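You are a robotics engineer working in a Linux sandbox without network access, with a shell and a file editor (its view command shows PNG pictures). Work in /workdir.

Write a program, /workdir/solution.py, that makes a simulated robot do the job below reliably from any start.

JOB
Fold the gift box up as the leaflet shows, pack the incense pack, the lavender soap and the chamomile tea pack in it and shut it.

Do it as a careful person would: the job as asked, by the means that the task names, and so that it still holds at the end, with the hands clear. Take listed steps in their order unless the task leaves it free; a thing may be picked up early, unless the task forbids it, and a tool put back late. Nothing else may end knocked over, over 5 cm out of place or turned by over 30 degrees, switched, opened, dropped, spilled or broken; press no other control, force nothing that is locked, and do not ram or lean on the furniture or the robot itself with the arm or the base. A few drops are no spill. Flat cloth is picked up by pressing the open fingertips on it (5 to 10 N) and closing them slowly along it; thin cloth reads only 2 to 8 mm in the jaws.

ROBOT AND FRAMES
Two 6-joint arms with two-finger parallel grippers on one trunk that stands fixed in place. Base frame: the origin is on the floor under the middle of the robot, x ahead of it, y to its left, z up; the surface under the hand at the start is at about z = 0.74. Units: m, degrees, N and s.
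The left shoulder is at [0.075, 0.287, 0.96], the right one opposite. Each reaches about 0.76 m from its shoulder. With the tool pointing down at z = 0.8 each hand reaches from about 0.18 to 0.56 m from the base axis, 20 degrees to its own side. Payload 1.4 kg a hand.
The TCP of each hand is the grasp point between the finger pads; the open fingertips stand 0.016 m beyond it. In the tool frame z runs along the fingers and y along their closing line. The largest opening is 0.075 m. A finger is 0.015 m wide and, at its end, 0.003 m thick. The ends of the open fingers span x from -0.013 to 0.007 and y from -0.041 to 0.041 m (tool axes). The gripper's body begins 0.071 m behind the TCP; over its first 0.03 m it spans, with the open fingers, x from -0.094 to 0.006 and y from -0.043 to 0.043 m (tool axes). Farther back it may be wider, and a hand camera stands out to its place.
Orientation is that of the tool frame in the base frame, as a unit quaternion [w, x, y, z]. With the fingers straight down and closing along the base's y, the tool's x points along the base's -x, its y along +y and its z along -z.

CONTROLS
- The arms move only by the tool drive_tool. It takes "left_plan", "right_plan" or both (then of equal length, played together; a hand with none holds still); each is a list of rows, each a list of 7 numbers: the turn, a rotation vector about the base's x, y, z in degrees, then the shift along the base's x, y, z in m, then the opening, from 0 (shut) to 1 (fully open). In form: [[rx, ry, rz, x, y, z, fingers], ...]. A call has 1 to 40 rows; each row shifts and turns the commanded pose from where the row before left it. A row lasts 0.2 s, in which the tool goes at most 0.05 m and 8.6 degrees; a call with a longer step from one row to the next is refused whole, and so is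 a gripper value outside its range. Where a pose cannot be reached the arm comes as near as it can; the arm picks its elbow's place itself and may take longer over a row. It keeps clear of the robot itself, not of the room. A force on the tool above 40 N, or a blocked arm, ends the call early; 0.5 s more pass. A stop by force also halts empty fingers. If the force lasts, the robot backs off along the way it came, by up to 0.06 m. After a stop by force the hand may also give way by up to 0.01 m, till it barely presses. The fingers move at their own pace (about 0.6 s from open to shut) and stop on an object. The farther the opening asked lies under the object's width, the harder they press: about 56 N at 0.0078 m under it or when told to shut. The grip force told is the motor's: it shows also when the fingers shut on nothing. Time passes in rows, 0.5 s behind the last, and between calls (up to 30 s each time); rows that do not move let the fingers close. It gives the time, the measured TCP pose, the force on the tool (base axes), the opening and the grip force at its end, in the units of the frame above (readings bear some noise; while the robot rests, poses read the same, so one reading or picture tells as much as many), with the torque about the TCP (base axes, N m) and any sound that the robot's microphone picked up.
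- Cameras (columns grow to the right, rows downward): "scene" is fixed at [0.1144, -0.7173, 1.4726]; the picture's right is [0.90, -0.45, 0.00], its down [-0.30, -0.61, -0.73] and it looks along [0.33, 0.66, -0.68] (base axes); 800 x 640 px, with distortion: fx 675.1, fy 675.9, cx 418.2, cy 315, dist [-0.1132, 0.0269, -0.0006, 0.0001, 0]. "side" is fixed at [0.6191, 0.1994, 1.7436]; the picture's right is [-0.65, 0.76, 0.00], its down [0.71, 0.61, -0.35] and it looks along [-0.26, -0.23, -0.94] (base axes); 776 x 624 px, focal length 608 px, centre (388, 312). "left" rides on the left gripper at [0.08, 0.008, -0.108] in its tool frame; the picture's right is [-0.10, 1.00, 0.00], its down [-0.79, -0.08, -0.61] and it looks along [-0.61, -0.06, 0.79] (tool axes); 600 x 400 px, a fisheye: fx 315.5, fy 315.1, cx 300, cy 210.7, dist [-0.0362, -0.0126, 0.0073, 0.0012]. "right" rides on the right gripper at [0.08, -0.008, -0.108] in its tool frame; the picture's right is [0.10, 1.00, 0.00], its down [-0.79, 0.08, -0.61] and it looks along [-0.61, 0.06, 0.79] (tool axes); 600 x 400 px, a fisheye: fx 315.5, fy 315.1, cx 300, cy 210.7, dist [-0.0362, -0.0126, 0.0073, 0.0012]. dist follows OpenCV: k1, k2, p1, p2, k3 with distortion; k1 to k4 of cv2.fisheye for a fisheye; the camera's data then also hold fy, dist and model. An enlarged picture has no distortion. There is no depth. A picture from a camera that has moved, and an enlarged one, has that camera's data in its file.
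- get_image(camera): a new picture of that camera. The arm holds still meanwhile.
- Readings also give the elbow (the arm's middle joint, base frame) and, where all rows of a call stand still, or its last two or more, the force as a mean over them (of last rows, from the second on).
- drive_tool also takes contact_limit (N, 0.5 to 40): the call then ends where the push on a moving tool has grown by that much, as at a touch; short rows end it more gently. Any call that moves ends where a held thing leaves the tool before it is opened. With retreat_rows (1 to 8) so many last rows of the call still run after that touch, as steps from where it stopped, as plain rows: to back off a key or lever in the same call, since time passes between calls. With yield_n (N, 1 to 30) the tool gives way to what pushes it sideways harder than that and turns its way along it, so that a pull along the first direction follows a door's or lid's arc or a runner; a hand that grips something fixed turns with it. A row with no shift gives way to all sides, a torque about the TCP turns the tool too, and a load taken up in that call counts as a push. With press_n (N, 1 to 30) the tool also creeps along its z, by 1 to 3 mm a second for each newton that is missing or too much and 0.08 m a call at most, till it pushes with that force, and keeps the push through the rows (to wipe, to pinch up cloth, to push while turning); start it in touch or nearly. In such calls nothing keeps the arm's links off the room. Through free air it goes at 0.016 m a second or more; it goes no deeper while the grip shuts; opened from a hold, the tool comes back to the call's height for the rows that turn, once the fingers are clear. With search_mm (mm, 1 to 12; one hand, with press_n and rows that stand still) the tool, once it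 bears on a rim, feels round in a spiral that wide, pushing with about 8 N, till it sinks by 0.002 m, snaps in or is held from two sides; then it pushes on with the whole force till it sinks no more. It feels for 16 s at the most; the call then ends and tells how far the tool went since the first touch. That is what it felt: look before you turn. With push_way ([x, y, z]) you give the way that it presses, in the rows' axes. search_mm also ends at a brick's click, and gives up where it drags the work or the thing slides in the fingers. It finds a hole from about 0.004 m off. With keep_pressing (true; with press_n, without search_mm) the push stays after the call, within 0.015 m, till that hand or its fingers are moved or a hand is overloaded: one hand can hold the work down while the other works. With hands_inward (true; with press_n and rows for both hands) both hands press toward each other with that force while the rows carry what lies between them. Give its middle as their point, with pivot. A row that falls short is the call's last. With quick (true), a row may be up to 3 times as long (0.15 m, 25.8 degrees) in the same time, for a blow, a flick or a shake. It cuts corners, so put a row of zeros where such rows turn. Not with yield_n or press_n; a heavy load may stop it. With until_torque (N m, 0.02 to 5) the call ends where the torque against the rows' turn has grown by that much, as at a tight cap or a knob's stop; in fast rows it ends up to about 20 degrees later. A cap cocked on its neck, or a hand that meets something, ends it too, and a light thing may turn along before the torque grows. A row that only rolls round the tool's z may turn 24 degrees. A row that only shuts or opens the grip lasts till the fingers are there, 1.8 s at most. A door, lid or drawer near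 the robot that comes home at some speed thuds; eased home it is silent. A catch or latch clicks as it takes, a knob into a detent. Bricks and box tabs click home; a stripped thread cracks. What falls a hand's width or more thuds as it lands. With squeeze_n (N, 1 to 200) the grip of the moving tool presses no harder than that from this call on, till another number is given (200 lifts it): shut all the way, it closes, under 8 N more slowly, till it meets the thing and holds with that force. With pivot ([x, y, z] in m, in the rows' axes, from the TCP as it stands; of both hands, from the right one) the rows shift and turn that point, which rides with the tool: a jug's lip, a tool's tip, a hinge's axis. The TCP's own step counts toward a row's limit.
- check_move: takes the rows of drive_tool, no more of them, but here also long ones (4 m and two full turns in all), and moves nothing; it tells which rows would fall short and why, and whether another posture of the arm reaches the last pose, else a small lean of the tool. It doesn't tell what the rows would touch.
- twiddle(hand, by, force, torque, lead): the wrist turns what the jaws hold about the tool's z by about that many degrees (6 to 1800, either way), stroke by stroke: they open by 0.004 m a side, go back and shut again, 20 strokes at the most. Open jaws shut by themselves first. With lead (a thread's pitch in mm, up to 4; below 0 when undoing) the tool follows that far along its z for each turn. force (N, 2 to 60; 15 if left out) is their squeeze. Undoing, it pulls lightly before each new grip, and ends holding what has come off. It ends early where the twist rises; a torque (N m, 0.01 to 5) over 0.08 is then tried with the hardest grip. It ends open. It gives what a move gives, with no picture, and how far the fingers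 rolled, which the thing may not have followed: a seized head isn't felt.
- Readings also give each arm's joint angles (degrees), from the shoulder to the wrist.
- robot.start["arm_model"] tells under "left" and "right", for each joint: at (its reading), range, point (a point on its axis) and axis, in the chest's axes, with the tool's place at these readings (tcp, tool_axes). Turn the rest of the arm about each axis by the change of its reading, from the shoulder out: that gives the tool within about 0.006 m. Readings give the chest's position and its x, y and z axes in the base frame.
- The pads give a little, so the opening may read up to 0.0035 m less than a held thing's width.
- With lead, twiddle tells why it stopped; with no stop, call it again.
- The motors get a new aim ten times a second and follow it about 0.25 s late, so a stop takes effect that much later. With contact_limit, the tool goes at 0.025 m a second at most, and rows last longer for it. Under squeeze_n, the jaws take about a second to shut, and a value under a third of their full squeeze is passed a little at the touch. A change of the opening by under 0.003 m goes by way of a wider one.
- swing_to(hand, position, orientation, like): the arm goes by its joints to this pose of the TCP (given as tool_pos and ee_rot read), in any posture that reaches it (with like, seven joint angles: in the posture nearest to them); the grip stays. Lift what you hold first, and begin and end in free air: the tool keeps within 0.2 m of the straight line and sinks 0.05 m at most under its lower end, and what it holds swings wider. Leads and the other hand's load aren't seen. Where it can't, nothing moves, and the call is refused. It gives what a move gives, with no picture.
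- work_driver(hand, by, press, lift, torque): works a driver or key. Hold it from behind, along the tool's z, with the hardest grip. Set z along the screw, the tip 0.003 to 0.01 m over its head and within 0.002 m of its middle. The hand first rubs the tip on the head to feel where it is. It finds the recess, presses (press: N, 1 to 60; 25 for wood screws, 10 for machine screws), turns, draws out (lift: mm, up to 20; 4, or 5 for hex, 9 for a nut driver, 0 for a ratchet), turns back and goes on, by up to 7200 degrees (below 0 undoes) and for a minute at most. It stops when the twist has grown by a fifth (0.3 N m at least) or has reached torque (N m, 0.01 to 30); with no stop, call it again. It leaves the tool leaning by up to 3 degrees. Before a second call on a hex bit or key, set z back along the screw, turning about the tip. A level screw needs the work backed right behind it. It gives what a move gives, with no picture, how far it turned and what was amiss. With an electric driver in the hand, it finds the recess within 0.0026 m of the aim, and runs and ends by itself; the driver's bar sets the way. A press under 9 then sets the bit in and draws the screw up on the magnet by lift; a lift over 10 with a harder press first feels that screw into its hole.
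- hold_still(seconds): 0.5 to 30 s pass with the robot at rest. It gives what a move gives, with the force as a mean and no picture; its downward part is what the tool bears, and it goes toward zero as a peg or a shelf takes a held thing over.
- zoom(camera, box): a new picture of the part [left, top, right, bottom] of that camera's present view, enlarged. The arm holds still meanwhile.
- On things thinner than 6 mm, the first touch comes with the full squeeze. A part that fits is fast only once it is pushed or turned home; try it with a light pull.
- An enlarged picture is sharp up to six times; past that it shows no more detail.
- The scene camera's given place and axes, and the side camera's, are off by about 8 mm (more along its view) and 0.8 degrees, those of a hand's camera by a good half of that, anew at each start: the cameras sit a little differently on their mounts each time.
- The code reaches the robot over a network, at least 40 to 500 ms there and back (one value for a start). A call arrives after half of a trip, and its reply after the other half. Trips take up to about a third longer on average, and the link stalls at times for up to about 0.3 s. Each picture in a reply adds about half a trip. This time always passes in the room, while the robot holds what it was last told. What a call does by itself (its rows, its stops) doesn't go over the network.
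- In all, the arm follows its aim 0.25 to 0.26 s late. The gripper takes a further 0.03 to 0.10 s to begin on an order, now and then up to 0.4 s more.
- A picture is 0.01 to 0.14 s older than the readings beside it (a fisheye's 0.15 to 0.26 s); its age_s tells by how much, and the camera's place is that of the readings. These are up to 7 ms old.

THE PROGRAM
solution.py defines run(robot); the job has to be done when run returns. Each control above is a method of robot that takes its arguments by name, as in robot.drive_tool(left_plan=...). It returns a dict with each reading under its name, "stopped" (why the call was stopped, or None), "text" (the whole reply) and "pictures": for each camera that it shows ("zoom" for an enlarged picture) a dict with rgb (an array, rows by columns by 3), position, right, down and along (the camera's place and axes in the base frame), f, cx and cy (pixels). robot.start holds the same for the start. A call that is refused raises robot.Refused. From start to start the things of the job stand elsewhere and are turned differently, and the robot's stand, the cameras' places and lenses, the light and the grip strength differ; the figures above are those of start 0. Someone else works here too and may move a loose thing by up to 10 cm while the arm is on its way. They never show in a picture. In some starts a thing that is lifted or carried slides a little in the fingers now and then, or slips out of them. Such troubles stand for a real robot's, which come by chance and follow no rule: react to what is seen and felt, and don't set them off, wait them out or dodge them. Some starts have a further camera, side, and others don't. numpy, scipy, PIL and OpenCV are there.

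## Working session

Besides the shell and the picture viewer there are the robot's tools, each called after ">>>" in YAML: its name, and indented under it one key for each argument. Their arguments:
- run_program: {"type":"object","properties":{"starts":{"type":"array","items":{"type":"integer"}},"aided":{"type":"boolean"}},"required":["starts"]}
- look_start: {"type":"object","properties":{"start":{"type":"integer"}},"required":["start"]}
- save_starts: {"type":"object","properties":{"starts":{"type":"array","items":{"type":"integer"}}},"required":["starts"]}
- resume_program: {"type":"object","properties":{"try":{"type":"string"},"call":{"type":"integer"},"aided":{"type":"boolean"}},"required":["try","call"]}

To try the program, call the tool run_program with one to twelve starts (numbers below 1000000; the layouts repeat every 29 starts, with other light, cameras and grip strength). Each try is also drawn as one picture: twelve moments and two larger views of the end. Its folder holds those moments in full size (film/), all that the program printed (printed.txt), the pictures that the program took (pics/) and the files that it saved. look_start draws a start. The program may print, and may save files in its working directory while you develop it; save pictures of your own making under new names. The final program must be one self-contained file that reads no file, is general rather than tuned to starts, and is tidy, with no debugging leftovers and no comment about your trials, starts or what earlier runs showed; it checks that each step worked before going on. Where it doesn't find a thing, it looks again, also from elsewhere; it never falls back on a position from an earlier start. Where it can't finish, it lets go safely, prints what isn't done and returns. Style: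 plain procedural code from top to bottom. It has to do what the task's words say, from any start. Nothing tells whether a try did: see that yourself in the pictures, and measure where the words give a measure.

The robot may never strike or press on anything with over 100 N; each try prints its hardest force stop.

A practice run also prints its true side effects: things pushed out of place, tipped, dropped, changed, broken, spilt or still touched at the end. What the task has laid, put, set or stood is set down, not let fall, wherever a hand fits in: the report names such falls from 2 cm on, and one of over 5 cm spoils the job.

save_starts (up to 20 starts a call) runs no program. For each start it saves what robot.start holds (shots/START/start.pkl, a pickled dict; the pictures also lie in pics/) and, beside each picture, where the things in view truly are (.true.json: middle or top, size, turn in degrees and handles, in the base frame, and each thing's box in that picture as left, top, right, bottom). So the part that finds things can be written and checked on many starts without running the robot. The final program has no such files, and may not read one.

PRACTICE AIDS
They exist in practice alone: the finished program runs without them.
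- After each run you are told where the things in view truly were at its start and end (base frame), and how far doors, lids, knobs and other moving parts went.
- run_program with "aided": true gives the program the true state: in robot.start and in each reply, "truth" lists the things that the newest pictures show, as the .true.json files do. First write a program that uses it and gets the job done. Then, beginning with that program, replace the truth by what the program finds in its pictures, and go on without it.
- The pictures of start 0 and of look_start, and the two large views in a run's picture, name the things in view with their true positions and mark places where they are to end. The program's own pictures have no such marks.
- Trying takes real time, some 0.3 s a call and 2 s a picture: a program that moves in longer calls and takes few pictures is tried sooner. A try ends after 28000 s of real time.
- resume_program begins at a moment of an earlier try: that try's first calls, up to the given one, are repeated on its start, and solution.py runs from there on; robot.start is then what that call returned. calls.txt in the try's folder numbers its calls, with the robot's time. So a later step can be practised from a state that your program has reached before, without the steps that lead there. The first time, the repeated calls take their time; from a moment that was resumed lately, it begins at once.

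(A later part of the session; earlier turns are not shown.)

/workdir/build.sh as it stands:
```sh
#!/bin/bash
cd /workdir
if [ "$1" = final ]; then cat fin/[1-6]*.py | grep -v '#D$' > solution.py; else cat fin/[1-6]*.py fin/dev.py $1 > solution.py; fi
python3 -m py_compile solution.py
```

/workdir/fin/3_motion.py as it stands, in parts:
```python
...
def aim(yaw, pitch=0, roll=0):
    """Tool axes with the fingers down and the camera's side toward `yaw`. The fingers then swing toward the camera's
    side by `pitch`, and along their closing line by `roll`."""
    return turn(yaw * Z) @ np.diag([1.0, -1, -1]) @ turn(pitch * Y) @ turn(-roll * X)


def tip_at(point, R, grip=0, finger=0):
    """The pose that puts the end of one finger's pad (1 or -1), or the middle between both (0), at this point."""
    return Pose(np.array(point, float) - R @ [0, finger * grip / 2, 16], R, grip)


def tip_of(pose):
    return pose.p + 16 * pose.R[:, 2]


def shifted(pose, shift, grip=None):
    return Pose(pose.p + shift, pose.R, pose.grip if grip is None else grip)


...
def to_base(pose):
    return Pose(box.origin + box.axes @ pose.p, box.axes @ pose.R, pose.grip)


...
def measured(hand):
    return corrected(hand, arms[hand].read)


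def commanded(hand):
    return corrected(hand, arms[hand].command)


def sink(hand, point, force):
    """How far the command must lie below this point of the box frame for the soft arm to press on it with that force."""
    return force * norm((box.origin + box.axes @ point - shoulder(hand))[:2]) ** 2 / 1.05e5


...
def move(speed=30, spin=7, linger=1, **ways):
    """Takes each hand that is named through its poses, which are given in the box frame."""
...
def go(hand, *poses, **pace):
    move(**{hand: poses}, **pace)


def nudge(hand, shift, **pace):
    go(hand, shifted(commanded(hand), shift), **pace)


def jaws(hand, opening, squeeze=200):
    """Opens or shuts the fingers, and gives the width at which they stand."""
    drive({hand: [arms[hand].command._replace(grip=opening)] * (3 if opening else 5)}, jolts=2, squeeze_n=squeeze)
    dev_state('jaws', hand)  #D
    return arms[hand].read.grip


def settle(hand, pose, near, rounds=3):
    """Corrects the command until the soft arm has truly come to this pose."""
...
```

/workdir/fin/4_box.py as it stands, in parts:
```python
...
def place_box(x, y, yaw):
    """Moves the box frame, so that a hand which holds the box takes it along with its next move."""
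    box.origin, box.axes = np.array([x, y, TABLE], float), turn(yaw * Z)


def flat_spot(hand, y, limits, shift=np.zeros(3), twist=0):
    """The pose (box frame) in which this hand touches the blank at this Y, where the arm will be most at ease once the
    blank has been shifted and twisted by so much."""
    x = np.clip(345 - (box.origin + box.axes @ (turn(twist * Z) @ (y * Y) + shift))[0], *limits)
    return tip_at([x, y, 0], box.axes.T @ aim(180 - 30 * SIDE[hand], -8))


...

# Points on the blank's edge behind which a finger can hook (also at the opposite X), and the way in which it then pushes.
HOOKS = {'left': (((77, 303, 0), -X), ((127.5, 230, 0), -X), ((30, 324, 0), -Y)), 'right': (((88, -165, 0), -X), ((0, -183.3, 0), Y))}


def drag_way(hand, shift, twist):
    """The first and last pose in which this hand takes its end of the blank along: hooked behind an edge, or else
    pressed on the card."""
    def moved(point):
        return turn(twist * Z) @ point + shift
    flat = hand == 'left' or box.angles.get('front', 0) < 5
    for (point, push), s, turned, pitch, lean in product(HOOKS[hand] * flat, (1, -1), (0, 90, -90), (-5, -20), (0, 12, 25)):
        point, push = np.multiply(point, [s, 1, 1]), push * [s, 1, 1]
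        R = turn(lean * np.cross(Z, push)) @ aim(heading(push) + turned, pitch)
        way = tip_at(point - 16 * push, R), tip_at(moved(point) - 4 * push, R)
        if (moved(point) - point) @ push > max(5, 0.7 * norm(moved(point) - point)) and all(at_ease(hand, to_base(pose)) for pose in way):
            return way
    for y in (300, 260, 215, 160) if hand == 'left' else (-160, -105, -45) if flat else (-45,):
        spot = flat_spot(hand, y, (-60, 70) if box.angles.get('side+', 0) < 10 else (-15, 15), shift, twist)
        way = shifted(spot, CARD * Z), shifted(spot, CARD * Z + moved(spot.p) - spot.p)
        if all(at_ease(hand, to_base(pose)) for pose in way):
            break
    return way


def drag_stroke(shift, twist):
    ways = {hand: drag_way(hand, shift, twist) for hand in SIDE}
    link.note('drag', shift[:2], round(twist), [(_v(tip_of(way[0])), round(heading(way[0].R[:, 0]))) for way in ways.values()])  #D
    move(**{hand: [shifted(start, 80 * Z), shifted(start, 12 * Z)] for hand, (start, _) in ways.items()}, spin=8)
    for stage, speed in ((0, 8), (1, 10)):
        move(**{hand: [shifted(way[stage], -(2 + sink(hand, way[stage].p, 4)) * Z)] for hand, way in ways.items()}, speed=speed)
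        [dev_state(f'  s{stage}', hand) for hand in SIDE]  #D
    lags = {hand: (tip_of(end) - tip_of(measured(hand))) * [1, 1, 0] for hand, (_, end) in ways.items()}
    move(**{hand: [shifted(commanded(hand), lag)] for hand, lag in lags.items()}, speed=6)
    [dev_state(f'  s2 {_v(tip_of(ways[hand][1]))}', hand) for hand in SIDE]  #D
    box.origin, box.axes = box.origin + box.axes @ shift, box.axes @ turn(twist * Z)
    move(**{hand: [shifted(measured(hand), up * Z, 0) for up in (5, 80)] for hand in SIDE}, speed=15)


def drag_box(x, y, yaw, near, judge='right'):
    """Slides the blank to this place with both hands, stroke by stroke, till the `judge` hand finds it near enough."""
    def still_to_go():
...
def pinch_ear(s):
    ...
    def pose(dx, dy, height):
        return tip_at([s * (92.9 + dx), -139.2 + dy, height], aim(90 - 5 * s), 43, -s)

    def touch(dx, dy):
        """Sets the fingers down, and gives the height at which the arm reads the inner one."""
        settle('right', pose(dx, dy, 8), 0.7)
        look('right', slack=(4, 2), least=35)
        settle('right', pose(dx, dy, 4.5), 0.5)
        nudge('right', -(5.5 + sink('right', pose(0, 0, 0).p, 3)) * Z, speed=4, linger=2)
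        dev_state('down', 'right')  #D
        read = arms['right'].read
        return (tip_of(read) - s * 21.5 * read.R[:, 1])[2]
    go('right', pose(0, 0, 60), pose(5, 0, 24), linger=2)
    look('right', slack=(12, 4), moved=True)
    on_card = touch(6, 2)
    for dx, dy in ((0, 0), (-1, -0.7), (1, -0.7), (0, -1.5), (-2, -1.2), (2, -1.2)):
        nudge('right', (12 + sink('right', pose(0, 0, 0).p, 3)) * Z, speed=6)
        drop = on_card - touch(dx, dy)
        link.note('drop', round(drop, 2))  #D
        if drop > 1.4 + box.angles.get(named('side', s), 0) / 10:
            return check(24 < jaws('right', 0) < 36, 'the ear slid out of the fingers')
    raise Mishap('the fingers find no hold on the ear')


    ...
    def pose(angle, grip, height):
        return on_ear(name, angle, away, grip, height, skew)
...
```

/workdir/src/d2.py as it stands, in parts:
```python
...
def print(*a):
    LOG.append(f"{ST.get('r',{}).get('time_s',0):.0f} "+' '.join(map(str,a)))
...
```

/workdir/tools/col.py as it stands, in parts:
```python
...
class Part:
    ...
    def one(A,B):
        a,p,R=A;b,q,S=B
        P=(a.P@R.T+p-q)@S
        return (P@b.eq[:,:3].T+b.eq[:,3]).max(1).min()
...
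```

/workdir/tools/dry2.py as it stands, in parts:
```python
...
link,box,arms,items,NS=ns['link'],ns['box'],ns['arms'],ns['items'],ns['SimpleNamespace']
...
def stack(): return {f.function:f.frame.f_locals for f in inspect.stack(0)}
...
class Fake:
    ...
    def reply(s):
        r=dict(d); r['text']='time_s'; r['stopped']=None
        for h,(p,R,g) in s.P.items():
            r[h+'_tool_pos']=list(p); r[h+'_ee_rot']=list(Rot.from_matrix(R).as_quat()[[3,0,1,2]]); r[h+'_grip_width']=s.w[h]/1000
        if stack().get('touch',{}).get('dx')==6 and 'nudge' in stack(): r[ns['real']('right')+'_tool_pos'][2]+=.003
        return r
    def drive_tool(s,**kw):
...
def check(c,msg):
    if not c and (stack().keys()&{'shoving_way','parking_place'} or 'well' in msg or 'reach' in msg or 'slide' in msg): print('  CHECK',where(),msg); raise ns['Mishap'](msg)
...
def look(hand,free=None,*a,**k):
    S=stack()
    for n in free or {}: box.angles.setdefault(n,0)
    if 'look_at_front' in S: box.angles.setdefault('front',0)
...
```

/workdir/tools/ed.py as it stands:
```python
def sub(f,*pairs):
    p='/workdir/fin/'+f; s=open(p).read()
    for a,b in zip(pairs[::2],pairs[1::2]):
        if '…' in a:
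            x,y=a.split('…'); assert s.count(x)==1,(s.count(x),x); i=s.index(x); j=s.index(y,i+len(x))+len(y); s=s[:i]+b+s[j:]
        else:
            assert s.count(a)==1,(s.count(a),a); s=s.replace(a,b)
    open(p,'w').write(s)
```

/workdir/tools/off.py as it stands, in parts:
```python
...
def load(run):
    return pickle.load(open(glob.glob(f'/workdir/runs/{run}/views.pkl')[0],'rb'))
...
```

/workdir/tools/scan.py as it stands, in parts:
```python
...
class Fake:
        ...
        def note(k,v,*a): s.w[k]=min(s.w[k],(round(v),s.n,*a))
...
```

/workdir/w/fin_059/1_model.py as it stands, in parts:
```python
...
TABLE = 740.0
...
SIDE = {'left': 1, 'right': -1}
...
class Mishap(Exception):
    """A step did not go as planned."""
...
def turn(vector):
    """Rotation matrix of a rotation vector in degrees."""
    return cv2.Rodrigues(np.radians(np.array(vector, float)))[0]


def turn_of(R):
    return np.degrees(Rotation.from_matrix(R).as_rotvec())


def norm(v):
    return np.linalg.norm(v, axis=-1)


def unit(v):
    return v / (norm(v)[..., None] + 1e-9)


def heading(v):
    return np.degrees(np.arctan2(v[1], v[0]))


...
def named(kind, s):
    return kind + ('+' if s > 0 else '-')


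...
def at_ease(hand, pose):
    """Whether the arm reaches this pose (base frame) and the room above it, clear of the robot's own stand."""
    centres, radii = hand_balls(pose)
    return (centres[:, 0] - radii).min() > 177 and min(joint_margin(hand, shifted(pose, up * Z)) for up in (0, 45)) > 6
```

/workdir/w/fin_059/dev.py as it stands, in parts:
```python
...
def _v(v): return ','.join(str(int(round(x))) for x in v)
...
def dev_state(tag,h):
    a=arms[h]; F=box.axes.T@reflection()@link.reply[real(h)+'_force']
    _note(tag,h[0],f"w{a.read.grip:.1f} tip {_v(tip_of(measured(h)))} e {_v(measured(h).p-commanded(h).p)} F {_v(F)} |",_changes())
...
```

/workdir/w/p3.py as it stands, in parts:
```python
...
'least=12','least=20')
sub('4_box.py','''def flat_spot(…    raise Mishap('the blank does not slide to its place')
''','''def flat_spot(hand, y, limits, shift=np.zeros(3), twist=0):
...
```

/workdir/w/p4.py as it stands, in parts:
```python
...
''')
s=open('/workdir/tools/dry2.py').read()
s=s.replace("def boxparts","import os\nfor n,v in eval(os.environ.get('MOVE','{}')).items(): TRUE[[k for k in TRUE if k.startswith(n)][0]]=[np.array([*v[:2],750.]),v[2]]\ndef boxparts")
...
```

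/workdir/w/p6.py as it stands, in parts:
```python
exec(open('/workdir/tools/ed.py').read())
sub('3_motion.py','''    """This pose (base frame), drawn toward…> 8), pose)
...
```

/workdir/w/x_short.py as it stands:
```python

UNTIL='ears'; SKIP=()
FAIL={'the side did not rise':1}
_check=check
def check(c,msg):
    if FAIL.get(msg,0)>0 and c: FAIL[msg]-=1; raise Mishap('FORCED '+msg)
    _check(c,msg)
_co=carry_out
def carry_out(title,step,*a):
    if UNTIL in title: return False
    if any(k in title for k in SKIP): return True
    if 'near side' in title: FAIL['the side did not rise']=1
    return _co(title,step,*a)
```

```bash
cd /workdir && sed -n '/near side up 1/,/near side up 2/p' runs/061_start6/log.txt | cut -c1-125 | tail -22; for s in 6 13 10; do echo "-- $s"; sed -n '/far side up 0/,/FORCED/p' runs/061_start$s/log.txt | grep -v " s0 \| s1 " | cut -c1-105 | sed '/ down /,$d'; done; grep -h "drop\|==" runs/061_start{6,10,13}/log.txt | cut -d' ' -f2- | tr '\n' ';' | sed 's/== clear[^;]*;//g; s/drop //g'
```

```text
345 == fold the near side up 1
347 jaws r w48.7 tip -108,-141,21 e 2,-1,7 F 0,0,2 | side-23
354 >> right(row 4: joint 4 at its end (1 is at the shoulder); short by 0.004 m and 0.0 degrees)
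355 >> right(row 1: joint 4 at its end (1 is at the shoulder); short by 0.011 m and 1.0 degrees)
370 find_box [6392, 6391] est 371,-98,1 true 377,-99,0
374 look#55 r n122 b0.00 d -3,-2,1 t 0,0,-1 est 371,-98,1 true 377,-99,0
383 look#56 l n138 b0.00 d -4,8,1 t 0,0,2 est 373,-95,1 true 377,-99,0
389 look#57 l n113 b0.00 d 0,1,-3 t 1,-1,0 side+85(88) side-24(23) est 373,-104,0 true 377,-99,0
398 look#58 r n58 b0.01 d -4,-6,1 t -1,0,-2 est 373,-104,0 true 377,-99,0
399 look#59 r n52 b0.00 d 0,-1,0 t 0,0,0 est 372,-94,2 true 377,-99,0
404 down r w42.4 tip -116,-138,3 e 8,-2,9 F -2,-3,14 | side-20
409 look#60 r n56 b0.00 d 2,-1,-1 t 0,0,1 est 372,-94,2 true 376,-100,0
414 down r w42.4 tip -114,-140,3 e 2,-2,4 F -2,-1,6 | 
414 drop -0.29
418 look#61 r n55 b0.00 d 0,0,-1 t 0,0,0 est 372,-94,2 true 376,-100,0
422 STOP stopped in row 4 (right hand): the force on the tool passed its limit at 40
423 !! the arm met something
423 == fold the near side up 2
-- 6
91 == fold the far side up 0
95 look#21 l n168 b0.00 d -1,6,0 t 0,0,2 est 307,-66,23 true 309,-69,22
100 look#22 r n151 b0.00 d -6,-8,1 t 0,0,-2 est 306,-73,22 true 309,-69,22
100 drag [ 26.  -29.6] -7 [('45,160,3', 128), ('-37,-160,3', -172)]
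108   s2 90,124,3 l w0.0 tip 93,123,3 e -10,12,7 F -2,3,4 | 
108   s2 -30,-184,3 r w0.0 tip -29,-185,4 e 0,6,6 F -1,1,5 | 
111 look#23 l n176 b0.00 d 17,-10,0 t 0,0,-3 est 341,-91,15 true 332,-81,19
114 look#24 r n161 b0.00 d 1,1,0 t 0,0,0 est 329,-85,18 true 332,-81,19
114 drag [10.  -9.6] -3 [('70,300,3', 132), ('-37,-160,3', -168)]
123   s2 95,287,3 l w0.0 tip 113,276,0 e -2,3,2 F -3,1,5 | 
123   s2 -35,-167,3 r w0.0 tip -34,-166,4 e 1,5,6 F -1,1,5 | 
127 look#25 l n180 b0.00 d 9,-6,0 t 0,0,-2 est 341,-91,15 true 337,-83,17
135 look#26 r n72 b0.00 d -2,0,-1 t -1,0,0 est 334,-87,17 true 337,-83,17
139 look#27 r n61 b0.01 d 0,0,0 t 0,0,0 est 335,-82,18 true 337,-83,17
-- 13
173 == fold the far side up 0
177 look#31 l n174 b0.00 d 0,6,0 t 0,0,1 est 479,52,17 true 481,50,17
182 look#32 r n186 b0.00 d -3,-7,1 t 0,0,0 est 479,46,16 true 481,50,17
182 drag [-70.4 -37.9] -1 [('93,303,0', -180), ('104,-165,0', -180)]
193   s2 14,264,0 l w0.1 tip 15,263,1 e 23,5,7 F 3,1,2 | 
193   s2 20,-204,0 r w0.0 tip 21,-205,7 e 21,1,18 F 3,0,1 | 
198 look#33 l n170 b0.00 d 8,-7,-1 t 1,0,-1 est 423,-10,16 true 417,0,17
201 look#34 r n180 b0.00 d 0,0,1 t 0,0,0 est 415,-5,17 true 417,0,17
201 drag [-67.4 -43.1] -1 [('93,303,0', -180), ('104,-165,0', -180)]
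212   s2 20,258,0 l w0.1 tip 22,254,0 e 27,1,6 F 3,1,3 | 
212   s2 21,-210,0 r w0.0 tip 22,-212,3 e 22,3,12 F 3,0,1 | 
217 look#35 l n150 b0.00 d 8,-11,-1 t 0,0,0 est 363,-65,16 true 356,-51,16
221 look#36 r n133 b0.00 d -2,-1,0 t 0,0,0 est 353,-57,16 true 356,-51,16
221 drag [-20.7 -29. ] -1 [('30,340,0', 178), ('-37,-160,3', -166)]
230   s2 15,298,0 l w0.1 tip 15,299,0 e 0,11,4 F 0,2,1 | 
230   s2 -61,-188,3 r w0.0 tip -54,-191,4 e 21,1,7 F 2,2,2 | 
235 look#37 l n157 b0.00 d -8,-2,-1 t 0,0,0 est 341,-91,15 true 352,-80,15
244 look#38 r n68 b0.00 d 0,0,-1 t 0,0,0 est 349,-87,15 true 352,-80,15
248 look#39 r n64 b0.00 d 0,0,-1 t 0,0,0 est 350,-78,16 true 352,-80,15
-- 10
124 == fold the far side up 0
128 look#25 l n191 b0.00 d 0,7,0 t 0,0,1 est 324,-172,-29 true 324,-172,-29
133 look#26 r n154 b0.00 d -3,-7,0 t 0,0,-1 est 318,-178,-30 true 324,-172,-29
133 drag [-9.5 34.5] 18 [('93,303,0', -180), ('40,-105,3', -120)]
143   s2 -26,346,0 l w0.0 tip -30,352,3 e 16,10,11 F 2,1,2 | 
143   s2 61,-53,3 r w0.0 tip 57,-62,3 e -13,-30,6 F -3,-5,7 | 
148 look#27 l n194 b0.00 d -8,12,0 t 0,0,5 est 327,-143,-12 true 325,-150,-16
150 look#28 r n158 b0.00 d 2,0,0 t 0,0,0 est 321,-155,-17 true 325,-150,-16
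150 drag [ 0.4 37.8] 18 [('93,303,0', -180), ('10,-105,3', -133)]
160   s2 -16,350,0 l w0.0 tip -18,351,-2 e 19,0,4 F 3,-1,1 | 
160   s2 43,-59,3 r w0.0 tip 41,-63,4 e -14,-18,6 F -1,-3,5 | 
164 look#29 l n182 b0.00 d 6,8,1 t 0,0,1 est 332,-119,1 true 328,-121,1
166 look#30 r n192 b0.00 d 0,0,0 t 0,0,0 est 324,-126,0 true 328,-121,1
166 drag [16.7 35. ] 15 [('93,303,0', -180), ('-104,-165,0', 91)]
177   s2 19,348,0 l w0.0 tip 16,349,-2 e 16,-5,3 F 2,-1,1 | 
177   s2 -31,-147,0 r w0.0 tip -30,-146,3 e -26,-4,7 F -4,-2,4 | 
182 look#31 l n189 b0.00 d 2,15,0 t 0,0,-2 est 341,-91,15 true 352,-98,17
187 look#32 r n177 b0.00 d -2,-1,0 t 0,0,0 est 347,-105,17 true 352,-98,17
187 drag [-1.7 15.3] -2 [('70,300,3', 133), ('0,-199,0', 90)]
196   s2 76,313,3 l w0.0 tip 79,311,1 e 3,-9,3 F 0,-2,3 | 
196   s2 -7,-172,0 r w0.0 tip 3,-176,1 e 21,-26,7 F 2,-5,3 | 
201 look#33 l n190 b0.00 d -3,5,0 t 0,0,-2 est 341,-91,15 true 352,-88,17
208 look#34 r n76 b0.01 d 2,-6,0 t -1,0,0 est 349,-94,17 true 352,-88,17
211 look#35 r n65 b0.01 d 0,1,0 t 0,0,0 est 350,-85,17 true 352,-88,17
== find the blank 0;== fold the far side up 0;2.25;== fold the far side up 1;1.63;2.19;1.76;1.37;4.84;== fold the near side up 0;2.49;== fold the near side up 1;-0.29;== fold the near side up 2;0.02;2.82;2.69;2.87;0.21;2.69;== fold the near side up 3;2.67;2.69;2.6;2.46;0.08;2.35;== let go 0;== find the blank 0;== fold the far side up 0;2.65;== fold the far side up 1;1.41;4.4;== fold the near side up 0;0.36;0.2;2.82;== fold the near side up 1;0.05;-0.12;2.08;1.81;-0.31;2.34;== fold the near side up 2;0.85;3.39;0.41;1.91;0.39;0.13;== fold the near side up 3;3.85;== let go 0;== find the blank 0;== fold the far side up 0;3.08;== fold the far side up 1;1.41;1.1;1.2;1.76;4.31;== fold the near side up 0;2.61;== fold the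 near side up 1;2.87;0.06;2.32;2.42;0.21;2.31;== fold the near side up 2;3.0;3.03;3.03;2.93;0.47;0.62;== fold the near side up 3;3.12;3.31;3.05;3.09;0.46;3.25;== let go 0;
```

```bash
cd /workdir && python3 - <<'EOF'
exec(open('tools/ed.py').read())
sub('4_box.py',
"# Points on the blank's edge behind…def drag_box(",
'''# Points on the blank's edge behind which a finger can hook (also at the opposite X), and the way in which it then pushes.
HOOKS = {'left': (((77, 303, 0), -X), ((127.5, 230, 0), -X), ((0, 324, 0), -Y), ((108, 269, 0), -Y)),
         'right': (((88, -165, 0), -X), ((0, -183.3, 0), Y), ((112, -138.7, 0), Y))}


def hooked_way(hand, shift, twist):
    """The first and last pose of a finger that pushes this hand's end of the blank by an edge, if there is one. The
    finger trails behind the hand, or it would dig into the cloth."""
    hooks = HOOKS[hand] if hand == 'left' or box.angles.get('front', 0) < 5 else ()
    for lean, (point, push), s, turned in product((20, 32, 8), hooks, (1, -1), (0, 45, -45, 90, -90)):
        point, push = np.multiply(point, [s, 1, 1]), push * [s, 1, 1]
        step = turn(twist * Z) @ point + shift - point
        R = turn(lean * np.cross(Z, push)) @ aim(heading(push) + turned)
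        way = tip_at(point - 16 * push, R), tip_at(point + step - 4 * push, R)
        lies_flat = point[1] != -138.7 or box.angles.get(named('side', s), 0) < 5
        if lies_flat and step @ push > max(4, 0.7 * norm(step), norm(shift) / 3 + abs(twist)):
            if all(at_ease(hand, to_base(pose)) for pose in way):
                return way


def pressed_way(hand, shift, twist):
    """The same for a finger that presses on the card, and slips on it a good deal."""
    for y in (300, 260, 215, 160) if hand == 'left' else (-160, -105, -45) if box.angles.get('front', 0) < 5 else (-45,):
        spot = flat_spot(hand, y, (-60, 70) if box.angles.get('side+', 0) < 10 else (-15, 15), shift, twist)
        step = turn(twist * Z) @ spot.p + shift - spot.p
        way = spot, shifted(spot, step + min(14, 2 * norm(step)) * unit(step))
        if all(at_ease(hand, to_base(pose)) for pose in way):
            break
    return way


def drag_stroke(shift, twist):
    ways = {hand: way for hand in SIDE if (way := hooked_way(hand, shift, twist))}
    ways = ways or {hand: pressed_way(hand, shift, twist) for hand in SIDE}
    link.note('drag', shift[:2], round(twist), [(h[0], _v(tip_of(way[0])), round(heading(way[0].R[:, 0])), _v(way[0].R[:, 2] * 10)) for h, way in ways.items()])  #D
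    move(**{hand: [shifted(start, 80 * Z), shifted(start, 12 * Z)] for hand, (start, _) in ways.items()}, spin=8)
    for stage, speed in ((0, 8), (1, 10)):
        move(**{hand: [shifted(way[stage], -(1 + sink(hand, way[stage].p, 4)) * Z)] for hand, way in ways.items()}, speed=speed)
        [dev_state(f'  s{stage}', hand) for hand in ways]  #D
    lags = {hand: (tip_of(end) - tip_of(measured(hand))) * [1, 1, 0] for hand, (_, end) in ways.items()}
    move(**{hand: [shifted(commanded(hand), 0.8 * lag)] for hand, lag in lags.items()}, speed=6)
    [dev_state(f'  s2 {_v(tip_of(ways[hand][1]))}', hand) for hand in ways]  #D
    box.origin, box.axes = box.origin + box.axes @ shift, box.axes @ turn(twist * Z)
    move(**{hand: [shifted(measured(hand), up * Z, 0) for up in (5, 80)] for hand in ways}, speed=15)


def drag_box(''',
"""    def touch(dx, dy):…    raise Mishap('the fingers find no hold on the ear')""",
'''    def touch(dx, dy):
        """Sets the fingers down, and gives the height at which the arm reads the inner one."""
        settle('right', pose(dx, dy, clear + 3.5), 0.7)
        look('right', slack=(4, 2), least=35)
        settle('right', pose(dx, dy, clear), 0.5)
        nudge('right', -(clear + depth) * Z, speed=4, linger=2)
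        dev_state('down', 'right')  #D
        read = arms['right'].read
        return (tip_of(read) - s * 21.5 * read.R[:, 1])[2]
    go('right', pose(0, 0, 60), pose(5, -8, 24), linger=2)
    look('right', slack=(12, 4), moved=True)
    clear, depth = 4.5 + box.angles.get(named('side', s), 0) / 8, 1 + sink('right', pose(0, 0, 0).p, 3)
    table = touch(4, -13)
    for dx, dy in ((0, 0), (-1, -0.7), (1, -0.7), (0, -1.5), (-2, -1.2), (2, -1.2)):
        nudge('right', (clear + depth + 6.5) * Z, speed=6)
        height = touch(dx, dy) - table
        link.note('height', round(height, 2))  #D
        if height < 1.3:
            return check(24 < jaws('right', 0) < 36, 'the ear slid out of the fingers')
    raise Mishap('the fingers find no hold on the ear')''')
EOF
python3 - <<'EOF'
s=open('/workdir/tools/dry2.py').read()
s=s.replace("        if stack().get('touch',{}).get('dx')==6 and 'nudge' in stack(): r[ns['real']('right')+'_tool_pos'][2]+=.003\n","")
open('/workdir/tools/dry2.py','w').write(s)
EOF
cat > w/t12.py <<'EOF'
# which hooks are used per layout (kinematic simulation of perfect strokes)
import sys,json,glob
ns={}; exec(''.join(l for f in sorted(glob.glob('/workdir/fin/[1-6]*.py')) for l in open(f) if not l.rstrip().endswith('#D')),ns); globals().update(ns)
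for s in range(20):
    T={}
    for f in glob.glob(f'/workdir/shots/{s}/pics/*.true.json')+glob.glob(f'/workdir/shots/{s+29}/pics/*.true.json'):
        for t in json.load(open(f))['things']: T.setdefault(t['name'],t)
    b=T['gift box']; x,y,yaw=b['centre'][0]*1000,b['centre'][1]*1000,b['yaw']
    if abs(yaw)>90: y,yaw=-y,180-yaw
    place_box(x,y,yaw); box.angles={}; out=[]
    for k in range(4):
        shift,twist=box.axes.T@([341,-91,TABLE]-box.origin),turn_of(turn(15*Z)@box.axes.T)[2]
        if max(norm(shift),abs(twist)/.4)<9: break
        sh=1/max(1,norm(shift)/80,abs(twist)/18); shift,twist=shift*sh,twist*sh
        out.append(f'({shift[0]:.0f},{shift[1]:.0f},{twist:.0f}) '+' '.join(h[0]+str(tip_of(w[0])[:2].round().astype(int).tolist()) for h in SIDE if (w:=hooked_way(h,shift,twist))))
        box.origin,box.axes=box.origin+box.axes@shift,box.axes@turn(twist*Z)
    print(s,round(x),round(y),round(yaw),'|',' | '.join(out))
EOF
python3 w/t12.py
```

```text
0 364 -56 33 | (-38,-17,-18) l[108, 285] r[104, -165]
1 319 -168 20 | (47,65,-5) r[0, -199]
2 264 -24 17 | (42,-68,-2) l[108, 285] | (12,-18,-0) l[108, 285]
3 325 -16 -16 | (21,-39,18) l[93, 303] | (6,-32,13) l[93, 303]
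4 412 -119 -22 | (-37,-0,18) l[93, 303] r[112, -155] | (-35,11,18) l[93, 303] r[112, -155]
5 361 -39 6 | (-25,-50,9) l[93, 303]
6 309 -69 22 | (21,-32,-7) 
7 430 -194 16 | (-34,73,-1) r[0, -199] | (-24,51,-0) r[0, -199]
8 466 -63 0 | (-78,-17,9) l[93, 303] r[104, -165] | (-48,-3,6) l[93, 303] r[104, -165]
9 417 -185 21 | (-25,76,-4) r[0, -199] | (-15,38,-2) r[0, -199]
10 324 -172 -29 | (-10,32,18) l[93, 303] r[112, -155] | (1,34,18) l[93, 303] r[-104, -165] | (5,14,8) l[93, 303] r[-104, -165]
11 332 -84 17 | (7,-9,-2) 
12 454 -124 23 | (-62,51,-5) l[144, 230] r[104, -165] | (-31,21,-3) l[93, 303] r[104, -165]
13 481 50 17 | (-71,-38,-1) l[93, 303] r[104, -165] | (-70,-39,-1) l[93, 303] r[104, -165] | (-34,-19,-0) l[93, 303] r[104, -165]
14 376 -25 38 | (-53,-24,-18) l[108, 285] r[104, -165] | (-12,-11,-5) l[108, 285] r[104, -165]
15 399 -129 33 | (-28,63,-18) r[104, -165]
16 312 -115 15 | (34,16,0) r[-104, -165]
17 437 -92 13 | (-78,19,2) l[93, 303] r[104, -165] | (-15,4,0) l[93, 303] r[104, -165]
18 306 -67 -17 | (23,-7,18) l[93, 303] | (15,-11,14) l[93, 303] r[-104, -165]
19 299 -202 -7 | (19,78,15) r[0, -199] | (18,34,7) r[-104, -165]
```

```bash
cd /workdir && python3 - <<'EOF'
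exec(open('tools/ed.py').read())
sub('4_box.py',", ((112, -138.7, 0), Y))}",")}",
"""        lies_flat = point[1]…return way
""","""        if step @ push > max(4, 0.55 * norm(step), norm(shift) / 3 + abs(twist)) and all(at_ease(hand, to_base(p)) for p in way):
            return way
""")
EOF
sed -i "s/^FAIL=.*/FAIL={}/" w/x_short.py; ./build.sh w/x_short.py; for s in 2 19; do python3 tools/dry2.py $s skip > w/o$s 2>&1 & done; wait; cat w/o2 w/o19 | cut -c1-150
```

```text
start 2
  put lavende left [490. 370. 750.] -171
  put chamomi left [340. 370. 750.] -166
  46 /15 drag_box/ask  arms -24 ('wr2', 'wr2', 13)
  47 /4 drag_box/ask  arms -6 ('wr2', 'wr2', 0)
  54 /5 let_go/ask  arms 14 ('wr2', 'hand1', 3)
  55 /13 let_go/travel/ask  arms 12 ('wr2', 'hand1', 0)
  put incense right [372.  18. 750.] 180
  put lavende left [410. -49. 750.] 90
  put chamomi left [336. -49. 750.] 90
The gift box is folded, packed and shut.
  calls 96 rows 1074
start 19
  put incense right [ 430. -490.  750.] 153
  put lavende left [580. 310. 750.] -179
  put chamomi left [400. 370. 750.] -168
  put incense right [372.  18. 750.] 180
  put lavende left [410. -49. 750.] 90
  put chamomi left [336. -49. 750.] 90
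The gift box is folded, packed and shut.
  calls 107 rows 1230
```

>>> run_program:
  starts: [4,6,19,2]
  aided: true

```text
start 4: the program ran to its end; ended at 501 s after 234 calls; force stops 0; side effects: none; picture: runs/062_start4/film.png
truly, at the start (base frame, m): gift box middle [0.412, -0.119, 0.741], turned -22.0 degrees; incense pack middle [0.607, -0.142, 0.75], turned 90.0 degrees; gift box inside top [0.412, -0.117, 0.743], turned -22.0 degrees; lavender soap middle [0.522, 0.397, 0.75], turned 76.0 degrees; chamomile tea pack middle [0.395, 0.322, 0.75], turned 87.0 degrees; gift box left side middle [0.304, -0.075, 0.741], turned to 0.0 degrees (shut 90.0, open 0.0); gift box left back ear middle [0.344, 0.022, 0.741], turned to 0.0 degrees (shut 90.0, open 0.0); gift box left front ear middle [0.264, -0.175, 0.741], turned to -0.0 degrees (shut 90.0, open 0.0); gift box back wall middle [0.451, -0.021, 0.741], turned to -0.0 degrees (shut 90.0, open 0.0); gift box front wall middle [0.372, -0.217, 0.741], turned to -0.0 degrees (shut 90.0, open 0.0); gift box wall top middle [0.362, -0.242, 0.741], turned to -0.0 degrees (shut 90.0, open 0.0); gift box inner wall middle [0.352, -0.267, 0.741], turned to 0.0 degrees (shut 90.0, open 0.0); gift box left lid wing middle [0.393, 0.115, 0.741], turned to 0.0 degrees (shut 90.0, open 0.0); gift box right side middle [0.519, -0.162, 0.741], turned to 0.0 degrees (shut 90.0, open 0.0); gift box lid middle [0.489, 0.073, 0.741], turned to 0.0 degrees (shut 90.0, open 0.0); gift box right back ear middle [0.558, -0.064, 0.741], turned to 0.0 degrees (shut 90.0, open 0.0)
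truly, at the end (base frame, m): gift box middle [0.394, -0.092, 0.741], turned 12.0 degrees; incense pack middle [0.61, -0.342, 0.75], turned -2.0 degrees; gift box inside top [0.394, -0.09, 0.743], turned 12.0 degrees; lavender soap middle [0.522, 0.397, 0.75], turned 76.0 degrees; chamomile tea pack middle [0.402, 0.367, 0.75], turned 13.0 degrees; gift box left front ear middle [0.32, -0.216, 0.765], turned to -9.3 degrees (shut 90.0, open 0.0); gift box lid flap middle [0.332, 0.204, 0.741], turned to 0.0 degrees (shut 90.0, open 0.0); gift box inner wall middle [0.427, -0.248, 0.742], turned to 0.1 degrees (shut 90.0, open 0.0); gift box wall top middle [0.421, -0.222, 0.742], turned to -0.0 degrees (shut 90.0, open 0.0); gift box front wall middle [0.416, -0.195, 0.742], turned to 0.3 degrees (shut 90.0, open 0.0); gift box left side middle [0.303, -0.111, 0.766], turned to 86.5 degrees (shut 90.0, open 0.0); gift box lid middle [0.352, 0.11, 0.742], turned to -0.0 degrees (shut 90.0, open 0.0); gift box left lid wing middle [0.248, 0.092, 0.742], turned to 0.6 degrees (shut 90.0, open 0.0); gift box right lid wing middle [0.454, 0.135, 0.742], turned to 0.7 degrees (shut 90.0, open 0.0); gift box right front ear middle [0.516, -0.174, 0.765], turned to -21.3 degrees (shut 90.0, open 0.0); gift box left back ear middle [0.277, -0.009, 0.765], turned to -9.6 degrees (shut 90.0, open 0.0)
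truly, parts that move: gift box left side turns from 90 (shut) to 0 (open) degrees: 0 at the start, 0 to 145.7 on the way, 86.5 at the end; gift box left back ear turns from 90 (shut) to 0 (open) degrees: 0 at the start, -22.4 to 1 on the way, -9.6 at the end; gift box left front ear turns from 90 (shut) to 0 (open) degrees: -0 at the start, -22 to 0.7 on the way, -9.3 at the end; gift box back wall turns from 90 (shut) to 0 (open) degrees: -0 at the start, -0.4 to 1.8 on the way, 0 at the end; gift box front wall turns from 90 (shut) to 0 (open) degrees: -0 at the start, -1.9 to 0.8 on the way, 0.3 at the end; gift box wall top turns from 90 (shut) to 0 (open) degrees: -0 at the start, -0 to 0.4 on the way, -0 at the end; gift box inner wall turns from 90 (shut) to 0 (open) degrees: 0 at the start, 0 to 1.1 on the way, 0.1 at the end; gift box left lid wing turns from 90 (shut) to 0 (open) degrees: 0 at the start, 0 to 0.6 on the way, 0.6 at the end
fold the near side up: FORCED the side did not rise
Not done: fold the ears in; fold and lock the front wall; raise the back wall; fold the near wing; fold the far wing; fold the flap; set the box down for packing; pack the incense pack; pack the lavender soap; pack the chamomile tea pack; shut the lid

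start 6: the program ran to its end; ended at 641 s after 366 calls; force stops 0; side effects: none; picture: runs/062_start6/film.png
truly, at the start (base frame, m): gift box middle [0.309, -0.069, 0.741], turned 22.0 degrees; incense pack middle [0.638, -0.322, 0.75], turned 168.0 degrees; gift box inside top [0.309, -0.067, 0.743], turned 22.0 degrees; lavender soap middle [0.229, 0.347, 0.75], turned -73.0 degrees; chamomile tea pack middle [0.466, 0.374, 0.75], turned -74.0 degrees; gift box front wall middle [0.35, -0.166, 0.741], turned to -0.0 degrees (shut 90.0, open 0.0); gift box wall top middle [0.36, -0.192, 0.741], turned to -0.0 degrees (shut 90.0, open 0.0); gift box right side middle [0.416, -0.024, 0.741], turned to 0.0 degrees (shut 90.0, open 0.0); gift box left side middle [0.203, -0.113, 0.741], turned to 0.0 degrees (shut 90.0, open 0.0); gift box inner wall middle [0.371, -0.217, 0.741], turned to 0.0 degrees (shut 90.0, open 0.0); gift box back wall middle [0.269, 0.029, 0.741], turned to -0.0 degrees (shut 90.0, open 0.0); gift box right front ear middle [0.457, -0.124, 0.741], turned to -0.0 degrees (shut 90.0, open 0.0); gift box right lid wing middle [0.327, 0.165, 0.741], turned to 0.0 degrees (shut 90.0, open 0.0); gift box left front ear middle [0.244, -0.212, 0.741], turned to -0.0 degrees (shut 90.0, open 0.0); gift box lid middle [0.231, 0.122, 0.741], turned to 0.0 degrees (shut 90.0, open 0.0); gift box right back ear middle [0.376, 0.073, 0.741], turned to 0.0 degrees (shut 90.0, open 0.0)
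truly, at the end (base frame, m): gift box middle [0.383, -0.101, 0.742], turned 11.0 degrees; incense pack middle [0.638, -0.322, 0.75], turned 168.0 degrees; gift box inside top [0.382, -0.099, 0.743], turned 11.0 degrees; lavender soap middle [0.346, 0.431, 0.75], turned 27.0 degrees; chamomile tea pack middle [0.466, 0.374, 0.75], turned -74.0 degrees; gift box left front ear middle [0.307, -0.225, 0.765], turned to -10.1 degrees (shut 90.0, open 0.0); gift box lid flap middle [0.326, 0.196, 0.742], turned to 0.2 degrees (shut 90.0, open 0.0); gift box inner wall middle [0.413, -0.258, 0.743], turned to 0.3 degrees (shut 90.0, open 0.0); gift box wall top middle [0.408, -0.232, 0.742], turned to 0.1 degrees (shut 90.0, open 0.0); gift box front wall middle [0.403, -0.205, 0.742], turned to 0.8 degrees (shut 90.0, open 0.0); gift box left side middle [0.292, -0.119, 0.766], turned to 86.9 degrees (shut 90.0, open 0.0); gift box right front ear middle [0.501, -0.187, 0.765], turned to -15.4 degrees (shut 90.0, open 0.0); gift box lid middle [0.344, 0.101, 0.741], turned to 0.0 degrees (shut 90.0, open 0.0); gift box left lid wing middle [0.24, 0.085, 0.742], turned to 1.1 degrees (shut 90.0, open 0.0); gift box right lid wing middle [0.447, 0.124, 0.742], turned to 0.6 degrees (shut 90.0, open 0.0); gift box right side middle [0.473, -0.084, 0.766], turned to 88.1 degrees (shut 90.0, open 0.0)
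truly, parts that move: gift box front wall turns from 90 (shut) to 0 (open) degrees: -0 at the start, -1.4 to 0.8 on the way, 0.8 at the end; gift box wall top turns from 90 (shut) to 0 (open) degrees: -0 at the start, -0.1 to 0.3 on the way, 0.1 at the end; gift box right side turns from 90 (shut) to 0 (open) degrees: 0 at the start, 0 to 149.3 on the way, 88.1 at the end; gift box left side turns from 90 (shut) to 0 (open) degrees: 0 at the start, 0 to 146.1 on the way, 86.9 at the end; gift box inner wall turns from 90 (shut) to 0 (open) degrees: 0 at the start, 0 to 0.8 on the way, 0.3 at the end; gift box back wall turns from 90 (shut) to 0 (open) degrees: -0 at the start, -1 to 2.3 on the way, -0.1 at the end; gift box right front ear turns from 90 (shut) to 0 (open) degrees: -0 at the start, -32.7 to 0.2 on the way, -15.4 at the end; gift box right lid wing turns from 90 (shut) to 0 (open) degrees: 0 at the start, -0.1 to 0.6 on the way, 0.6 at the end
fold the far side up: the ear slid out of the fingers
fold the far side up: the fingers missed the side
fold the near side up: FORCED the side did not rise
Not done: fold the ears in; fold and lock the front wall; raise the back wall; fold the near wing; fold the far wing; fold the flap; set the box down for packing; pack the incense pack; pack the lavender soap; pack the chamomile tea pack; shut the lid

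start 19: the program ran to its end; ended at 608 s after 269 calls; force stops 0; side effects: none; picture: runs/062_start19/film.png
truly, at the start (base frame, m): gift box middle [0.299, -0.202, 0.741], turned -7.0 degrees; incense pack middle [0.407, -0.483, 0.75], turned -87.0 degrees; gift box inside top [0.299, -0.2, 0.743], turned -7.0 degrees; lavender soap middle [0.55, -0.018, 0.75], turned -85.0 degrees; chamomile tea pack middle [0.399, 0.216, 0.75], turned 176.0 degrees; gift box right front ear middle [0.4, -0.323, 0.741], turned to -0.0 degrees (shut 90.0, open 0.0); gift box inner wall middle [0.279, -0.361, 0.741], turned to 0.0 degrees (shut 90.0, open 0.0); gift box wall top middle [0.283, -0.334, 0.741], turned to -0.0 degrees (shut 90.0, open 0.0); gift box front wall middle [0.286, -0.307, 0.741], turned to -0.0 degrees (shut 90.0, open 0.0); gift box lid middle [0.324, 0.003, 0.741], turned to 0.0 degrees (shut 90.0, open 0.0); gift box left lid wing middle [0.22, 0.019, 0.741], turned to 0.0 degrees (shut 90.0, open 0.0); gift box back wall middle [0.312, -0.097, 0.741], turned to -0.0 degrees (shut 90.0, open 0.0); gift box lid flap middle [0.335, 0.098, 0.741], turned to 0.0 degrees (shut 90.0, open 0.0); gift box left back ear middle [0.197, -0.083, 0.741], turned to 0.0 degrees (shut 90.0, open 0.0); gift box right side middle [0.414, -0.216, 0.741], turned to 0.0 degrees (shut 90.0, open 0.0); gift box right lid wing middle [0.429, -0.007, 0.741], turned to 0.0 degrees (shut 90.0, open 0.0)
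truly, at the end (base frame, m): gift box middle [0.381, -0.114, 0.742], turned 10.0 degrees; incense pack middle [0.407, -0.483, 0.75], turned -87.0 degrees; gift box inside top [0.381, -0.112, 0.743], turned 10.0 degrees; lavender soap middle [0.586, 0.31, 0.75], turned 0.0 degrees; chamomile tea pack middle [0.403, 0.37, 0.75], turned -169.0 degrees; gift box left front ear middle [0.303, -0.236, 0.765], turned to -9.4 degrees (shut 90.0, open 0.0); gift box inner wall middle [0.408, -0.271, 0.743], turned to 0.6 degrees (shut 90.0, open 0.0); gift box wall top middle [0.403, -0.245, 0.742], turned to 0.4 degrees (shut 90.0, open 0.0); gift box front wall middle [0.399, -0.218, 0.742], turned to 0.9 degrees (shut 90.0, open 0.0); gift box lid flap middle [0.33, 0.184, 0.742], turned to 0.0 degrees (shut 90.0, open 0.0); gift box left side middle [0.289, -0.129, 0.766], turned to 86.7 degrees (shut 90.0, open 0.0); gift box right front ear middle [0.497, -0.202, 0.765], turned to -14.9 degrees (shut 90.0, open 0.0); gift box lid middle [0.346, 0.09, 0.741], turned to 0.2 degrees (shut 90.0, open 0.0); gift box left lid wing middle [0.242, 0.075, 0.742], turned to 0.9 degrees (shut 90.0, open 0.0); gift box right side middle [0.472, -0.098, 0.766], turned to 87.9 degrees (shut 90.0, open 0.0); gift box right lid wing middle [0.45, 0.11, 0.742], turned to 0.8 degrees (shut 90.0, open 0.0)
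truly, parts that move: gift box right front ear turns from 90 (shut) to 0 (open) degrees: -0 at the start, -32 to 4.7 on the way, -14.9 at the end; gift box inner wall turns from 90 (shut) to 0 (open) degrees: 0 at the start, 0 to 1.1 on the way, 0.6 at the end; gift box wall top turns from 90 (shut) to 0 (open) degrees: -0 at the start, -0 to 2.2 on the way, 0.4 at the end; gift box front wall turns from 90 (shut) to 0 (open) degrees: -0 at the start, -4.5 to 3.6 on the way, 0.9 at the end; gift box lid turns from 90 (shut) to 0 (open) degrees: 0 at the start, -0.9 to 0.6 on the way, 0.2 at the end; gift box left lid wing turns from 90 (shut) to 0 (open) degrees: 0 at the start, 0 to 0.9 on the way, 0.9 at the end; gift box back wall turns from 90 (shut) to 0 (open) degrees: -0 at the start, -1.8 to 2.9 on the way, -0.3 at the end; gift box lid flap turns from 90 (shut) to 0 (open) degrees: 0 at the start, -0.1 to 0.1 on the way, 0 at the end
fold the near side up: FORCED the side did not rise
fold the near side up: the ear slid out of the fingers
Not done: fold the ears in; fold and lock the front wall; raise the back wall; fold the near wing; fold the far wing; fold the flap; set the box down for packing; pack the incense pack; pack the lavender soap; pack the chamomile tea pack; shut the lid

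start 2: the program ran to its end; ended at 335 s after 174 calls; force stops 0; side effects: none; picture: runs/062_start2/film.png
truly, at the start (base frame, m): gift box middle [0.264, -0.024, 0.741], turned 17.0 degrees; incense pack middle [0.617, -0.342, 0.75], turned 22.0 degrees; gift box inside top [0.263, -0.023, 0.743], turned 17.0 degrees; lavender soap middle [0.484, 0.299, 0.75], turned -2.0 degrees; chamomile tea pack middle [0.359, 0.354, 0.75], turned -130.0 degrees; gift box front wall middle [0.295, -0.125, 0.741], turned to -0.0 degrees (shut 90.0, open 0.0); gift box wall top middle [0.304, -0.151, 0.741], turned to -0.0 degrees (shut 90.0, open 0.0); gift box left side middle [0.153, -0.059, 0.741], turned to 0.0 degrees (shut 90.0, open 0.0); gift box left front ear middle [0.186, -0.161, 0.741], turned to -0.0 degrees (shut 90.0, open 0.0); gift box inner wall middle [0.312, -0.177, 0.741], turned to -0.0 degrees (shut 90.0, open 0.0); gift box right side middle [0.374, 0.01, 0.741], turned to 0.0 degrees (shut 90.0, open 0.0); gift box right front ear middle [0.406, -0.092, 0.741], turned to -0.0 degrees (shut 90.0, open 0.0); gift box back wall middle [0.232, 0.077, 0.741], turned to -0.0 degrees (shut 90.0, open 0.0); gift box left back ear middle [0.122, 0.042, 0.741], turned to 0.0 degrees (shut 90.0, open 0.0); gift box right back ear middle [0.343, 0.111, 0.741], turned to 0.0 degrees (shut 90.0, open 0.0); gift box lid middle [0.202, 0.173, 0.741], turned to -0.0 degrees (shut 90.0, open 0.0)
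truly, at the end (base frame, m): gift box middle [0.272, -0.061, 0.742], turned 16.0 degrees; incense pack middle [0.617, -0.342, 0.75], turned 22.0 degrees; gift box inside top [0.272, -0.059, 0.743], turned 16.0 degrees; lavender soap middle [0.491, 0.37, 0.75], turned 8.0 degrees; chamomile tea pack middle [0.343, 0.373, 0.75], turned -167.0 degrees; gift box inner wall middle [0.318, -0.214, 0.742], turned to -0.0 degrees (shut 90.0, open 0.0); gift box wall top middle [0.31, -0.188, 0.742], turned to -0.0 degrees (shut 90.0, open 0.0); gift box lid flap middle [0.187, 0.23, 0.742], turned to 0.0 degrees (shut 90.0, open 0.0); gift box right lid wing middle [0.315, 0.17, 0.742], turned to -0.1 degrees (shut 90.0, open 0.0); gift box left front ear middle [0.192, -0.196, 0.742], turned to 0.0 degrees (shut 90.0, open 0.0); gift box front wall middle [0.302, -0.162, 0.742], turned to 0.0 degrees (shut 90.0, open 0.0); gift box lid middle [0.214, 0.137, 0.742], turned to -0.0 degrees (shut 90.0, open 0.0); gift box right front ear middle [0.414, -0.131, 0.742], turned to 0.0 degrees (shut 90.0, open 0.0); gift box right back ear middle [0.354, 0.073, 0.742], turned to 0.0 degrees (shut 90.0, open 0.0); gift box left side middle [0.161, -0.093, 0.742], turned to 0.0 degrees (shut 90.0, open 0.0); gift box left lid wing middle [0.112, 0.111, 0.742], turned to 0.0 degrees (shut 90.0, open 0.0)
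truly, parts that move: gift box front wall turns from 90 (shut) to 0 (open) degrees: -0 at the start, -0 to -0 on the way, 0 at the end; gift box wall top turns from 90 (shut) to 0 (open) degrees: -0 at the start, -0 to -0 on the way, -0 at the end; gift box left side turns from 90 (shut) to 0 (open) degrees: 0 at the start, 0 to 0 on the way, 0 at the end; gift box left front ear turns from 90 (shut) to 0 (open) degrees: -0 at the start, -0 to -0 on the way, 0 at the end; gift box inner wall turns from 90 (shut) to 0 (open) degrees: -0 at the start, -0 to -0 on the way, -0 at the end; gift box right side turns from 90 (shut) to 0 (open) degrees: 0 at the start, 0 to 0 on the way, 0 at the end; gift box right front ear turns from 90 (shut) to 0 (open) degrees: -0 at the start, -0 to -0 on the way, 0 at the end; gift box back wall turns from 90 (shut) to 0 (open) degrees: -0 at the start, -0 to -0 on the way, 0 at the end
fold the far side up: the arm cannot follow its path
fold the far side up: the arm cannot follow its path
fold the far side up: the arm cannot follow its path
fold the far side up: the arm cannot follow its path
Not done: fold the far side up; fold the near side up; fold the ears in; fold and lock the front wall; raise the back wall; fold the near wing; fold the far wing; fold the flap; set the box down for packing; pack the incense pack; pack the lavender soap; pack the chamomile tea pack; shut the lid
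```

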